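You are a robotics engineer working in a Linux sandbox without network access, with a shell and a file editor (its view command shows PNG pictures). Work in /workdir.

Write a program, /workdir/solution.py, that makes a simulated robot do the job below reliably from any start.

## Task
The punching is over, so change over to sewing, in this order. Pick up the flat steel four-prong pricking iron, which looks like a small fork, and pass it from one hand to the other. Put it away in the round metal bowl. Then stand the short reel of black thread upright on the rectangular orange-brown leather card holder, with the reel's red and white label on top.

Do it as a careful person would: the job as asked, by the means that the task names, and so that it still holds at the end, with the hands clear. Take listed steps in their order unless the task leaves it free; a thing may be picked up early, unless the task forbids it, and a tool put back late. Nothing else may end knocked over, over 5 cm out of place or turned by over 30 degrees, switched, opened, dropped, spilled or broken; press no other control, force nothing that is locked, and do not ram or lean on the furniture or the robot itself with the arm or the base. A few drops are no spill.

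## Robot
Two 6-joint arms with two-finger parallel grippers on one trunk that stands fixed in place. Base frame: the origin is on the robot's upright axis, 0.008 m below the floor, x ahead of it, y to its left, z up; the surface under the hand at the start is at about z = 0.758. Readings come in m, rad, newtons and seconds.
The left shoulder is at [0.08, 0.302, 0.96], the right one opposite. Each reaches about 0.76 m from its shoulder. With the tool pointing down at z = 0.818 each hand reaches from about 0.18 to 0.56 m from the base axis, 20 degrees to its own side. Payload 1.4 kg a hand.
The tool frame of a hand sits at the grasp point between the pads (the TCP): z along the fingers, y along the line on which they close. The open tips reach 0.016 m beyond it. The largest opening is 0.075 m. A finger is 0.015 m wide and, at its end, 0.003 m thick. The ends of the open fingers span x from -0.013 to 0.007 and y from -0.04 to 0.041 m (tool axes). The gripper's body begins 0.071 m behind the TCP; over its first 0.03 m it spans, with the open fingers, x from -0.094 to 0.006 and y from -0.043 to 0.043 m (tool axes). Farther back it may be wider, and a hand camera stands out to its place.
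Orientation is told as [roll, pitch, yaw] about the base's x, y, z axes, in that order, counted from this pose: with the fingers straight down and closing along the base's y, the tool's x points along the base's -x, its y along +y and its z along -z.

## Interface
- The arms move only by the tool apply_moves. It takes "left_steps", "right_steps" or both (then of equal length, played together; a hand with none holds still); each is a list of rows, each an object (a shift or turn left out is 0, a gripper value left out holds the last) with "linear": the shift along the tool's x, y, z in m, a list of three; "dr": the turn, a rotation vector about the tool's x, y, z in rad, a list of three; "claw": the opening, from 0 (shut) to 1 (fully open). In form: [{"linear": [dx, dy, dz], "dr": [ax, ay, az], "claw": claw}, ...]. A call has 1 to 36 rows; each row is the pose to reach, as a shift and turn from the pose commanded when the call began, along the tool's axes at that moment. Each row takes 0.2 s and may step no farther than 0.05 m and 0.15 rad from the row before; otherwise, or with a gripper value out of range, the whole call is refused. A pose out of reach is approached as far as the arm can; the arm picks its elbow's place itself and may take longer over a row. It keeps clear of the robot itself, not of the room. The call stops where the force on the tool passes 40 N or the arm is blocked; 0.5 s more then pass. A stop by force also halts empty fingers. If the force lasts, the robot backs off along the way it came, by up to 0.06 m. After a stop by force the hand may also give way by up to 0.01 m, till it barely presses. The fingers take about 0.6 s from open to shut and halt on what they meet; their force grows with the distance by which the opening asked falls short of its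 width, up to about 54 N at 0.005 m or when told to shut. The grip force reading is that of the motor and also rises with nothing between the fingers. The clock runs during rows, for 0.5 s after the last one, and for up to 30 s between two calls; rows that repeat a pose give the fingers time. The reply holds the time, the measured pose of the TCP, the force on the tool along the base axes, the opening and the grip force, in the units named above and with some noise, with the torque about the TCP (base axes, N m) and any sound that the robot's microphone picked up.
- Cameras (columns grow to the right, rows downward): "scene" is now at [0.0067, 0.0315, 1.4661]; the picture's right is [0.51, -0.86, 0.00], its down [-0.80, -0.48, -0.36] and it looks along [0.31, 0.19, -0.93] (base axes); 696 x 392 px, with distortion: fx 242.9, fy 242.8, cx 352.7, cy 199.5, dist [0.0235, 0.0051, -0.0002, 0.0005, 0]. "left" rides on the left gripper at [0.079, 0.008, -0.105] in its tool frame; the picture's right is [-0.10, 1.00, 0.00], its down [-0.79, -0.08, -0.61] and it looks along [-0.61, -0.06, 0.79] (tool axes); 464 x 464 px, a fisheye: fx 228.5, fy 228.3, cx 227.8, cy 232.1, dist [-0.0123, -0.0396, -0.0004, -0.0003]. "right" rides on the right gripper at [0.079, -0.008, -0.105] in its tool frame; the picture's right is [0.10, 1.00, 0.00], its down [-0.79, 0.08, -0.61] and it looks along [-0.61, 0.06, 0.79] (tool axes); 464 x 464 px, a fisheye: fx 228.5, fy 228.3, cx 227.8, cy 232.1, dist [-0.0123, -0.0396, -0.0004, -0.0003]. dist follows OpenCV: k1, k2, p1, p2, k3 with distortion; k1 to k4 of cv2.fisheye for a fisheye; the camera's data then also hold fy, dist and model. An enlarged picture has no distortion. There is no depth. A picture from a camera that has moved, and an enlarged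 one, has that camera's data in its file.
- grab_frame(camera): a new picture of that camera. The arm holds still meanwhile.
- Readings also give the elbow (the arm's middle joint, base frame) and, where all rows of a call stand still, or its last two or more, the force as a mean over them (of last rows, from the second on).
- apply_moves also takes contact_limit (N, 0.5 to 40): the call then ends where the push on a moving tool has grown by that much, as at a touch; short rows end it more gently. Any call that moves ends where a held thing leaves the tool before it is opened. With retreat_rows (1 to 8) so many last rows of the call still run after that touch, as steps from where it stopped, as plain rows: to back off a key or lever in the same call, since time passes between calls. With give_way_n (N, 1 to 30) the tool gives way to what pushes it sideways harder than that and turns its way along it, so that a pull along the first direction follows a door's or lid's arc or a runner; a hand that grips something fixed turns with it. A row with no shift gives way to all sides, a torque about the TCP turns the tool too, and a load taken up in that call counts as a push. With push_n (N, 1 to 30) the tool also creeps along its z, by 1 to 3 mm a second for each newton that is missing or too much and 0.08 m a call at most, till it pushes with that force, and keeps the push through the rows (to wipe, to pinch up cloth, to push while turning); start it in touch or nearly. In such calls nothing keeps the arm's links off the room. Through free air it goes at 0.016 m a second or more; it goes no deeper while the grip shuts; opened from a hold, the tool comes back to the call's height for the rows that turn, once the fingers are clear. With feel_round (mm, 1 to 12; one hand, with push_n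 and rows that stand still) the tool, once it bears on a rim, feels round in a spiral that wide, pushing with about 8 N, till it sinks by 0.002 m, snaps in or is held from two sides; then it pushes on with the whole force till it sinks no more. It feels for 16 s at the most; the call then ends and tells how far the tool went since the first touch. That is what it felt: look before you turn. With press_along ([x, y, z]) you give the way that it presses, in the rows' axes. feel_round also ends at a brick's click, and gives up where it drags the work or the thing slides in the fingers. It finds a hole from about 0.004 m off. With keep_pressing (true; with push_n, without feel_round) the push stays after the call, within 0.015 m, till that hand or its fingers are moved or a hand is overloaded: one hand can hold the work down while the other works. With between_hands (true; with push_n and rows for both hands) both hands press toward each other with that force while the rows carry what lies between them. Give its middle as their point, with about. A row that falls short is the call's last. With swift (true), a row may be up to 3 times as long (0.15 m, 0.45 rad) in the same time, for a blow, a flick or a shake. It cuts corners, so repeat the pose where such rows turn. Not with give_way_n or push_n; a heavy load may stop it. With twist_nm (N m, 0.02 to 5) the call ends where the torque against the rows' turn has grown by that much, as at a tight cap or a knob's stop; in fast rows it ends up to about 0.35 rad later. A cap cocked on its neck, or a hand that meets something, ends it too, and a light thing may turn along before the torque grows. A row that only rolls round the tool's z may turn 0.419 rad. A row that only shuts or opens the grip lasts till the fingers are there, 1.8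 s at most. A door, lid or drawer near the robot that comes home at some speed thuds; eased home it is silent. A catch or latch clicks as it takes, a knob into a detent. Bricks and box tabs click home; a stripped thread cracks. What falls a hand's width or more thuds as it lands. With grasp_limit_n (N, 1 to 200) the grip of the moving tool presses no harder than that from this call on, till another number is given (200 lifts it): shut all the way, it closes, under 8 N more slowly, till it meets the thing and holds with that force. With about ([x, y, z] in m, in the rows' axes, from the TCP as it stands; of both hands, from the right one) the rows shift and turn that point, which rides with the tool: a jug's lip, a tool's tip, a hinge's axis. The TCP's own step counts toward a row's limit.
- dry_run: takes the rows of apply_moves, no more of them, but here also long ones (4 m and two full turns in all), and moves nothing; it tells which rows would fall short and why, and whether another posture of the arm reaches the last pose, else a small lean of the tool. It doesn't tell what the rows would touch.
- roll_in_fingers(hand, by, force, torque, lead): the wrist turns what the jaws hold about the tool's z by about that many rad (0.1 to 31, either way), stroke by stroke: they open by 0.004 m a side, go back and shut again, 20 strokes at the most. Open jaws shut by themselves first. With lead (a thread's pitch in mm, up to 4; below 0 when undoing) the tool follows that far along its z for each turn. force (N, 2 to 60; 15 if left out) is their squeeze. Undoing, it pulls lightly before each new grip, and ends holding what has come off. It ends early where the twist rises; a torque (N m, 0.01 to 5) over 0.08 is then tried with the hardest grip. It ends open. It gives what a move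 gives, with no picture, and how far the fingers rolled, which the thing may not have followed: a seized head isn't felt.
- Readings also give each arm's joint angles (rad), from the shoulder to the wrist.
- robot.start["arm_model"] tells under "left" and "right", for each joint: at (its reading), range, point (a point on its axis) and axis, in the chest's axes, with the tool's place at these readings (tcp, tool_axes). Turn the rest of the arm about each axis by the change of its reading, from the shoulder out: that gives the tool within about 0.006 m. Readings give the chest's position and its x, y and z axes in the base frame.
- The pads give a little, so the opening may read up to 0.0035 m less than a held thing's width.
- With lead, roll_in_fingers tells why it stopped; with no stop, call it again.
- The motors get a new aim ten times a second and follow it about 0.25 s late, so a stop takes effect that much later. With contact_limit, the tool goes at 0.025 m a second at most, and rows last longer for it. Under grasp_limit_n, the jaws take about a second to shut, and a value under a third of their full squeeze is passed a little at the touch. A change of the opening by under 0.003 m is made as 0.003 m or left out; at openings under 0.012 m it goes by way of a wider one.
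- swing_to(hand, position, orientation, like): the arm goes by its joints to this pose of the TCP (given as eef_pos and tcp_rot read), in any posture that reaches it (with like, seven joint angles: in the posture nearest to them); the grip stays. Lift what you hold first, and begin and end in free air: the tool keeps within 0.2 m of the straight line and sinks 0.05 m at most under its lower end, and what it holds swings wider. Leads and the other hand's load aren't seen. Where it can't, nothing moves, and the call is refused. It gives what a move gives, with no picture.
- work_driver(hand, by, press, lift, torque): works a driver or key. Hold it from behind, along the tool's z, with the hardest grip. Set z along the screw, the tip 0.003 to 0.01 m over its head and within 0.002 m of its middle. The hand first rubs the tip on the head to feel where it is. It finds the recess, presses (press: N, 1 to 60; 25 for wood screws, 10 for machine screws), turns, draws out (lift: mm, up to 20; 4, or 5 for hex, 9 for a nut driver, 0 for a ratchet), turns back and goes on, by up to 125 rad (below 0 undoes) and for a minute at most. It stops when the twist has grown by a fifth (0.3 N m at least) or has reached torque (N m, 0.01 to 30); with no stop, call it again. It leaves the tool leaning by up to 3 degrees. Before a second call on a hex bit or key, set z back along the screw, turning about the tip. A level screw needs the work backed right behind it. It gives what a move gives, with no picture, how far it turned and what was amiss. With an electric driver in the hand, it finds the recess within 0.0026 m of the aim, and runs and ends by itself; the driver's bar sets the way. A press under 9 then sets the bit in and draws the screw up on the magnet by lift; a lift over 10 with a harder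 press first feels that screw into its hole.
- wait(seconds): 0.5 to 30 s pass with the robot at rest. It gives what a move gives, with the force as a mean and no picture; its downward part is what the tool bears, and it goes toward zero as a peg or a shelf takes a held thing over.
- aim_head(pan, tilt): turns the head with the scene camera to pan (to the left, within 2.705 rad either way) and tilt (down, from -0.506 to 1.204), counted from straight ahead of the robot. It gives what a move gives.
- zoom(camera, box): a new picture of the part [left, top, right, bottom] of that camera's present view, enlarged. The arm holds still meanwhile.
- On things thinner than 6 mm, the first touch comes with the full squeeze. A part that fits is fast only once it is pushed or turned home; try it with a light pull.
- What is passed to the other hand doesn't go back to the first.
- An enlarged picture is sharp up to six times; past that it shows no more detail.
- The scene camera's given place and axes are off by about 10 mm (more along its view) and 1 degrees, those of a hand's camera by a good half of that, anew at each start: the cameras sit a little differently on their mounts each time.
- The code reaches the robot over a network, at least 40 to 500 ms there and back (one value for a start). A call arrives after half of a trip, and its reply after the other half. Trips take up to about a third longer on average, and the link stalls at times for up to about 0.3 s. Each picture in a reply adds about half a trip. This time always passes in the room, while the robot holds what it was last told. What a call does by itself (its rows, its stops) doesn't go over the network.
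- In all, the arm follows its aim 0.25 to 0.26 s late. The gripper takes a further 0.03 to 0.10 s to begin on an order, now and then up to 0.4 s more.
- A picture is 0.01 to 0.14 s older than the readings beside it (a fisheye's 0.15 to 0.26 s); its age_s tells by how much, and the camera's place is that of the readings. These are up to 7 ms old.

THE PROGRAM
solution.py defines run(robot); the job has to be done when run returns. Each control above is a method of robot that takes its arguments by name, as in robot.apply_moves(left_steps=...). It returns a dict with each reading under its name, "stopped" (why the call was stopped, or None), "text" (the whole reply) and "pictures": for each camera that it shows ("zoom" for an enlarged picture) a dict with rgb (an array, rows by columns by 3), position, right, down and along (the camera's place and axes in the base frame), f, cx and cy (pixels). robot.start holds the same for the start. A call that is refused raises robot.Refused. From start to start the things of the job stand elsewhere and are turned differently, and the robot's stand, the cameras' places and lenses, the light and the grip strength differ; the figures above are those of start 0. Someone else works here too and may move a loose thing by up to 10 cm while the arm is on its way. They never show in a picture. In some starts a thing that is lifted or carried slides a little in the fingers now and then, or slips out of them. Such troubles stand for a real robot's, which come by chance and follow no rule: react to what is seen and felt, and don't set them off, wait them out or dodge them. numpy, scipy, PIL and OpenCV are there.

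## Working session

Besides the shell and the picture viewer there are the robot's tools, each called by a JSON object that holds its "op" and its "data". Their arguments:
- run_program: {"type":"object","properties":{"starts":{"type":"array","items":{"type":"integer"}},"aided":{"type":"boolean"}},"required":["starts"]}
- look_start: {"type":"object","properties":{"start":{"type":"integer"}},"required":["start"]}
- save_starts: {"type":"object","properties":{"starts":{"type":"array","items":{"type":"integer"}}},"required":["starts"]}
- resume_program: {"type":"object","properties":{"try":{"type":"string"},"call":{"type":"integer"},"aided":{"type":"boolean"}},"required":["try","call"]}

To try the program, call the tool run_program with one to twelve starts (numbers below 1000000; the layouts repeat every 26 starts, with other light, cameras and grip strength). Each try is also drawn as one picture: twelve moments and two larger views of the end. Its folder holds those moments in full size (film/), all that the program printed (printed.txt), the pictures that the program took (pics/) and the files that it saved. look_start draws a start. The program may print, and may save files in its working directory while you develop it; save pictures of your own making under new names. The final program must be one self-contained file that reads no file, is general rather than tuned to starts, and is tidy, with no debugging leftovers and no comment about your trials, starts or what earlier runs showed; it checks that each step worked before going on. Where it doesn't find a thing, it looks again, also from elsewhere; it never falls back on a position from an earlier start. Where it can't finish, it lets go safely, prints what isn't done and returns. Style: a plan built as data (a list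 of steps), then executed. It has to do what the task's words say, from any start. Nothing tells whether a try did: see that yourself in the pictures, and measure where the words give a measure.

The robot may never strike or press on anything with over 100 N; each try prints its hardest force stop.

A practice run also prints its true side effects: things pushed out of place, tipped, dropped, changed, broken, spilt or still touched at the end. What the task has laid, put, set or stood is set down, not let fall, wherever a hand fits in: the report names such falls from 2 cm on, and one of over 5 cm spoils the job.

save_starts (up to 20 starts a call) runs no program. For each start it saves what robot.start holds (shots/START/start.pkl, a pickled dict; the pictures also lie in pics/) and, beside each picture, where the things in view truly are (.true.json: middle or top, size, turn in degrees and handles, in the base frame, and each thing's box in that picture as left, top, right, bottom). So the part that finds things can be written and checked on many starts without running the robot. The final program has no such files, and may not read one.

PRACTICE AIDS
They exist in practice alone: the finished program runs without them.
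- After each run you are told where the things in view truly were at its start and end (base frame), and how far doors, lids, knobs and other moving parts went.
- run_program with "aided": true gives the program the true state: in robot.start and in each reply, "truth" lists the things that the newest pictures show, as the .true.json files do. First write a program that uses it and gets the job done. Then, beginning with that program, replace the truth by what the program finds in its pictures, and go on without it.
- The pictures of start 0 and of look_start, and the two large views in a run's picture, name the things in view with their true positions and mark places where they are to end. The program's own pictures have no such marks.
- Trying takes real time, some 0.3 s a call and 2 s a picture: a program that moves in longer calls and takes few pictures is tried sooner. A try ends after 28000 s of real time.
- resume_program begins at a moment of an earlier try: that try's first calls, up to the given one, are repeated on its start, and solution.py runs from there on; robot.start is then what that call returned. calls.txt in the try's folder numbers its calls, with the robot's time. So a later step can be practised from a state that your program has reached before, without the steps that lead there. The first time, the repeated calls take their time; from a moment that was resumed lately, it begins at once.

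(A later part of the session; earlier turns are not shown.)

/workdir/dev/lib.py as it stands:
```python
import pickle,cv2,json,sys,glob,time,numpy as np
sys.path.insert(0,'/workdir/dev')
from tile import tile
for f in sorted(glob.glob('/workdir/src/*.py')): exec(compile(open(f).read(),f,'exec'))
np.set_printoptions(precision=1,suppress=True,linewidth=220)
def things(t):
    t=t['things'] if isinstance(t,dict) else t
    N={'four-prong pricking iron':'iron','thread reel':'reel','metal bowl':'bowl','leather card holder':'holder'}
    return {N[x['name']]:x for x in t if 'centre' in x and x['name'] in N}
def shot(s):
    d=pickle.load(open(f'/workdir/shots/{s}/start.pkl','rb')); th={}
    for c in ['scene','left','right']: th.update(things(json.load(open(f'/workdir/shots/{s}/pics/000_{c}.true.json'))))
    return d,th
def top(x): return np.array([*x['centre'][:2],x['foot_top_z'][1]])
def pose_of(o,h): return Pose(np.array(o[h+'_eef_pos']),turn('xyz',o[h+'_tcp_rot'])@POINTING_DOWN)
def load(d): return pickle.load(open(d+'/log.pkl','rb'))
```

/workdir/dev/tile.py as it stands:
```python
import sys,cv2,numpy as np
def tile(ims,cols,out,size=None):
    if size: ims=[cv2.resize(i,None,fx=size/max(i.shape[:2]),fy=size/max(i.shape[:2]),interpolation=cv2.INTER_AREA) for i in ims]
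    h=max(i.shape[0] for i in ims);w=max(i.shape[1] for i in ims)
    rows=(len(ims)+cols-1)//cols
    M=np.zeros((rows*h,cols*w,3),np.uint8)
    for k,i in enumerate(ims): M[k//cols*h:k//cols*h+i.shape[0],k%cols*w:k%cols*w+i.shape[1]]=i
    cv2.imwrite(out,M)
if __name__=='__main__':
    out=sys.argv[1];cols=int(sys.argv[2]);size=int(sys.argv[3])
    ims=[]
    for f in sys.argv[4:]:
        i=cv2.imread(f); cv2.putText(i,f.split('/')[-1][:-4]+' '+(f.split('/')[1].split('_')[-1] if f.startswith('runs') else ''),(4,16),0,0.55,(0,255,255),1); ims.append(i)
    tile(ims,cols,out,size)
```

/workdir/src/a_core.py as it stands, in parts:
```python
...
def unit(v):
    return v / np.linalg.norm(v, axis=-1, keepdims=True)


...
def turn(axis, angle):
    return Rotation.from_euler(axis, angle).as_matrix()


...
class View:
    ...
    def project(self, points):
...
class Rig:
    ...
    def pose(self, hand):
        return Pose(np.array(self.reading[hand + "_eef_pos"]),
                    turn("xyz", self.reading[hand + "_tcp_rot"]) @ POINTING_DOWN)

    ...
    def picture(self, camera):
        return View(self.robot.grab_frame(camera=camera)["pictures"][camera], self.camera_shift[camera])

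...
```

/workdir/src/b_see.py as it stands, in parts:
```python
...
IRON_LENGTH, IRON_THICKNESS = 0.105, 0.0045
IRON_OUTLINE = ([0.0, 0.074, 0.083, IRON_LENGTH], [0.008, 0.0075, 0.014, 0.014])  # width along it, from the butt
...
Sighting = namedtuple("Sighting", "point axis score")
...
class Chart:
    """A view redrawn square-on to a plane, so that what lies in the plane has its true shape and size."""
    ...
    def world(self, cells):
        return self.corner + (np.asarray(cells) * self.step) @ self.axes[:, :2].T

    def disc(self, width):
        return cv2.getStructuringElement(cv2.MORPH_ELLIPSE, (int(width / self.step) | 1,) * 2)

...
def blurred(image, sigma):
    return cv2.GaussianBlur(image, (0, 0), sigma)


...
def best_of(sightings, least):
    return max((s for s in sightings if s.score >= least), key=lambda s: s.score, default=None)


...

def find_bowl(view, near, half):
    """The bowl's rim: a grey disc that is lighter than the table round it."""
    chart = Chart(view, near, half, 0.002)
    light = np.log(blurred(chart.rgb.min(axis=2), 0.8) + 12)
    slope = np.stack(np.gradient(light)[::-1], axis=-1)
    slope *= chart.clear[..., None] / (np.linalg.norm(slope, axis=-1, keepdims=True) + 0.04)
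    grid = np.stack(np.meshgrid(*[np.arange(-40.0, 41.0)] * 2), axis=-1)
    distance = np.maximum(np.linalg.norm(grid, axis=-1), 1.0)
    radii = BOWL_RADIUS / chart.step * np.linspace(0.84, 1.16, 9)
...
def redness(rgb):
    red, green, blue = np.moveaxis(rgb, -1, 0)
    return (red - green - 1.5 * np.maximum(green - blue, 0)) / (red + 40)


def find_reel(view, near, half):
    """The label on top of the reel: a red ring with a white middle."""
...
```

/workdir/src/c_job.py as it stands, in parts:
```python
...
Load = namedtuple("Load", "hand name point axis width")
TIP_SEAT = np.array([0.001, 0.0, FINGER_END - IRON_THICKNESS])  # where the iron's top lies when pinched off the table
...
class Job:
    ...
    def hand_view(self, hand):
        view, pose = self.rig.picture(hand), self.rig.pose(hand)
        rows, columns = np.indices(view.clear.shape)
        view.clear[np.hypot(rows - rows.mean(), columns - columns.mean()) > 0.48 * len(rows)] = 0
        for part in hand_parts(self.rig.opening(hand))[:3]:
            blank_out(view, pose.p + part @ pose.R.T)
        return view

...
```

View /workdir/dev/v.png

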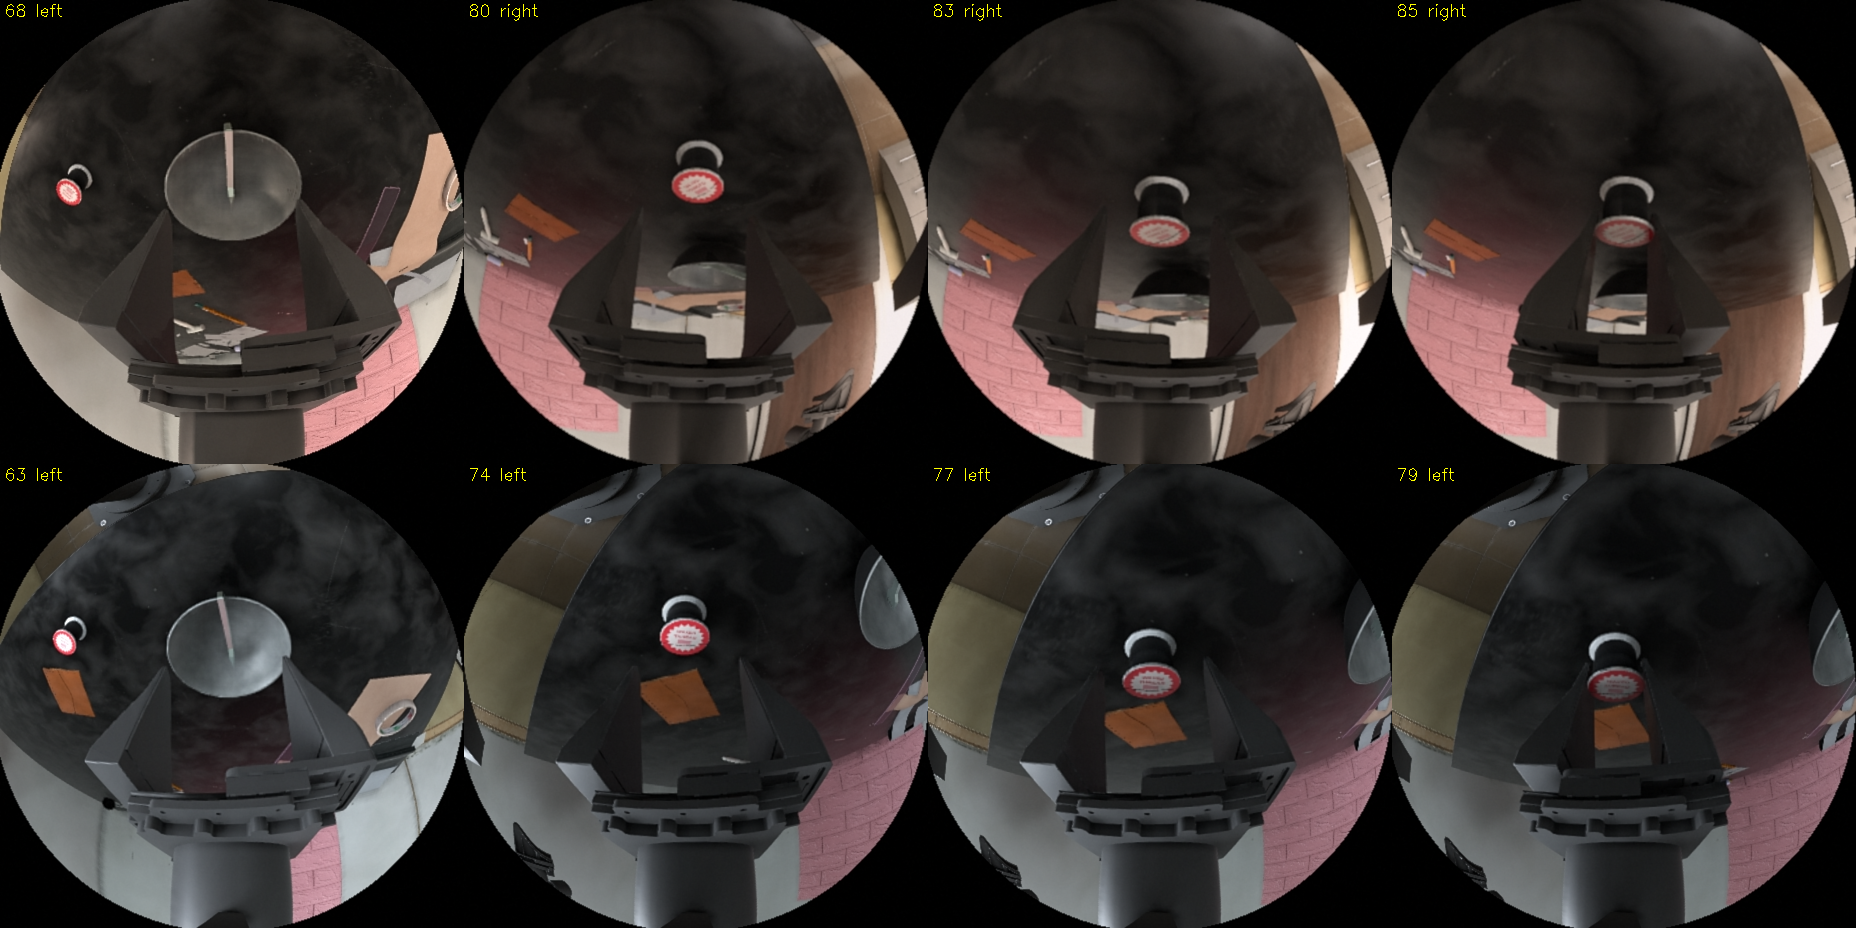

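```bash
cd /workdir && cat >> dev/lib.py <<'EOF'
class _FakeRobot:
    def __init__(s,start): s.start=start; s.pic=None
    def grab_frame(s,camera): return s.pic
def replay(run,idx,L=None):
    """Job in the state in which it took the hand picture idx, and that hand."""
    L=L or load(run); E={i:(h,s) for i,h,s in pickle.load(open(run+'/ev.pkl','rb'))}
    h,s=E[idx]; r=_FakeRobot(L[0][2]); r.pic=L[idx][2]; j=Job(r)
    j.table=s['table']; j.things={n:Sighting(*v) for n,v in s['things'].items()}; j.load=Load(*s['load']) if s['load'] else None
    j.rig.camera_shift=s['shift']; j.rig.reading=s['reading']
    return j,h
EOF
cat > dev/x.py <<'EOF'
exec(open('/workdir/dev/lib.py').read())
ims=[]
for run,i in (('runs/008_start1',85),('runs/008_start2',79),('runs/008_start1',83)):
    j,h=replay(run,i); v=j.hand_view(h); near=j.things['reel'].point
    for half in (0.167,0.052):
        print(run,i,half,find_reel(v,near,half))
    c=Chart(v,near,0.04,0.0004); red=blurred(redness(c.rgb),1.5)
    ims+=[c.rgb[...,::-1].astype(np.uint8),cv2.cvtColor((np.clip(red,0,.5)*500*(0.5+0.5*c.clear)+20*c.clear).clip(0,255).astype(np.uint8),cv2.COLOR_GRAY2BGR)]
tile(ims,6,'dev/v.png',300)
EOF
python dev/x.py
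```

```text
runs/008_start1 85 0.167 None
runs/008_start1 85 0.052 None
runs/008_start2 79 0.167 None
runs/008_start2 79 0.052 None
runs/008_start1 83 0.167 Sighting(point=array([ 0.4, -0. ,  0.8]), axis=array([-0.4,  0.9,  0. ]), score=np.float64(1.0))
runs/008_start1 83 0.052 Sighting(point=array([0.4, 0. , 0.8]), axis=array([-0.2, -1. ,  0. ]), score=np.float64(1.0))
```

View /workdir/dev/v.png

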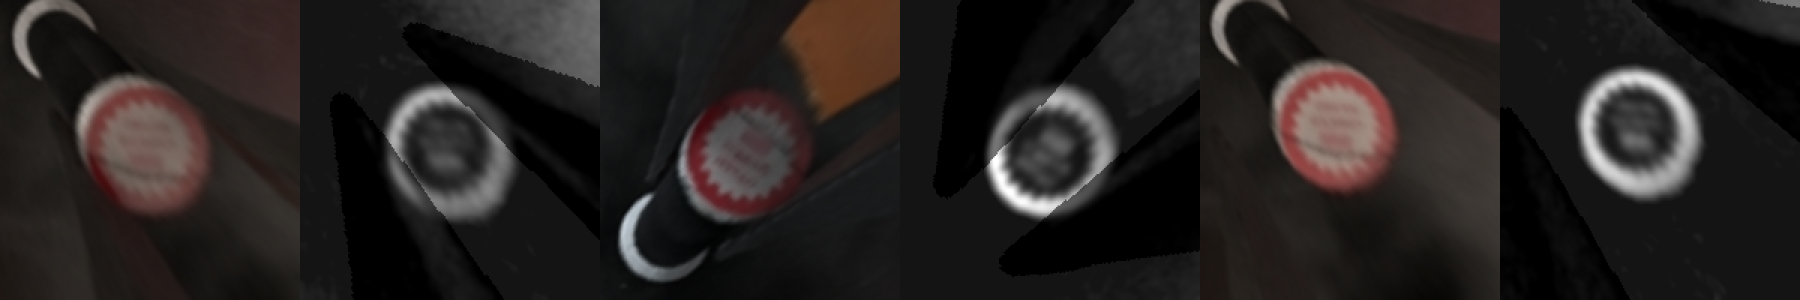

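```bash
cd /workdir && python - <<'EOF'
s=open('src/b_see.py').read()
new='''def find_held_iron(view, corners):
    """Match the free part of a held iron, given as cross-sections from its end inward, with the picture.

    Gives the shift across the line of sight from where its middle is believed to be to where it is seen.
    """
    middle = corners.mean(axis=(0, 1))
    sight = unit(middle - view.origin)
    across = unit(np.cross(sight, corners[-1].mean(axis=0) - middle))
    axes = np.column_stack([np.cross(across, sight), across, sight])
    local = (corners - view.origin) @ axes
    flat = local[..., :2] / local[..., 2:] * np.linalg.norm(middle - view.origin)
    step, low = 0.0005, flat.min(axis=(0, 1)) - [0.008, 0.005]
    shape = np.zeros(((np.array([flat[-1, :, 0].min(), -low[1]]) - low) / step).astype(int)[::-1], np.float32)
    for pair in zip(flat, flat[1:]):
        cv2.fillConvexPoly(shape, cv2.convexHull(np.round((np.vstack(pair) - low) / step).astype(np.int32)), 1.0)
    sightings = []
    for angle in np.arange(-0.4, 0.41, 0.04):
        chart = Chart(view, middle, 0.032 - low, step, axes @ turn("z", angle))
        relief = cv2.morphologyEx(blurred(chart.rgb.min(axis=2), 1.0), cv2.MORPH_TOPHAT, chart.disc(0.018))
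        match = cv2.matchTemplate(np.sqrt(relief + 10), blurred(shape, 1.5), cv2.TM_CCOEFF_NORMED)
        _, score, _, place = cv2.minMaxLoc(match)
        sightings.append(Sighting(chart.world(place - low / step) - middle, chart.axes[:, 0], score))
    return best_of(sightings, 0.6)


def find_bowl('''
s=s.replace('def find_bowl(',new,1)
open('src/b_see.py','w').write(s)
EOF
cat > dev/x.py <<'EOF'
exec(open('/workdir/dev/lib.py').read())
def free_part(j):
    load=j.load; pose=j.rig.pose(load.hand)
    sign=np.sign(load.axis[0]); down=np.cross(sign*load.axis,[0,1.,0])
    places=np.linspace(sign*IRON_LENGTH/2,(TIP_SEAT-load.point)@load.axis+sign*0.015,8)
    c=np.array([[load.point+s*load.axis+np.array([0,y*np.interp(s+IRON_LENGTH/2,*IRON_OUTLINE),0])+z*down for y in(-.5,.5) for z in (0,IRON_THICKNESS)] for s in places])
    return pose.p+c@pose.R.T
ims=[]
for run,ii in (('runs/008_start1',(28,29,34,41,44)),('runs/008_start2',(28,29,35,39,42))):
  for i in ii:
    j,h=replay(run,i); v=j.hand_view(h); c=free_part(j); t=time.time()
    r=find_held_iron(v,c); p=j.rig.pose(h)
    print(run,i,h,r and (r.point@p.R*1e3,round(r.score,2)),round(time.time()-t,2))
    im=cv2.resize(v.rgb[...,::-1],None,fx=2,fy=2)
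    for q in v.project(c.reshape(-1,3)): cv2.circle(im,tuple((q*2+.5).round().astype(int)),1,(0,0,255),-1)
    if r:
        for q in v.project(c.reshape(-1,3)+r.point): cv2.circle(im,tuple((q*2+.5).round().astype(int)),1,(0,255,0),-1)
    ims.append(im[140:560,270:630])
tile(ims,5,'dev/v.png')
EOF
python dev/x.py
```

```text
runs/008_start1 28 right (array([-3.3, -0.6, -1. ]), 0.93) 0.22
runs/008_start1 29 left (array([ -1.3, -13.4,  -1.2]), 0.98) 0.21
runs/008_start1 34 left (array([  1.8, -15.2,   0.3]), 0.98) 0.2
runs/008_start1 41 left (array([  0.4, -19.1,   0.4]), 0.9) 0.19
runs/008_start1 44 left (array([  4.4, -16.7,   5.5]), 0.92) 0.19
runs/008_start2 28 right (array([-1.9, -0. , -0.6]), 0.85) 0.22
runs/008_start2 29 left (array([ 1.8, -7.6,  0.1]), 0.97) 0.21
runs/008_start2 35 left (array([ 7.1, -8. ,  2.4]), 0.97) 0.2
runs/008_start2 39 left (array([ 9.2, -8.2,  5.8]), 0.96) 0.19
runs/008_start2 42 left (array([ 9.7, -8.3,  6.6]), 0.86) 0.19
```

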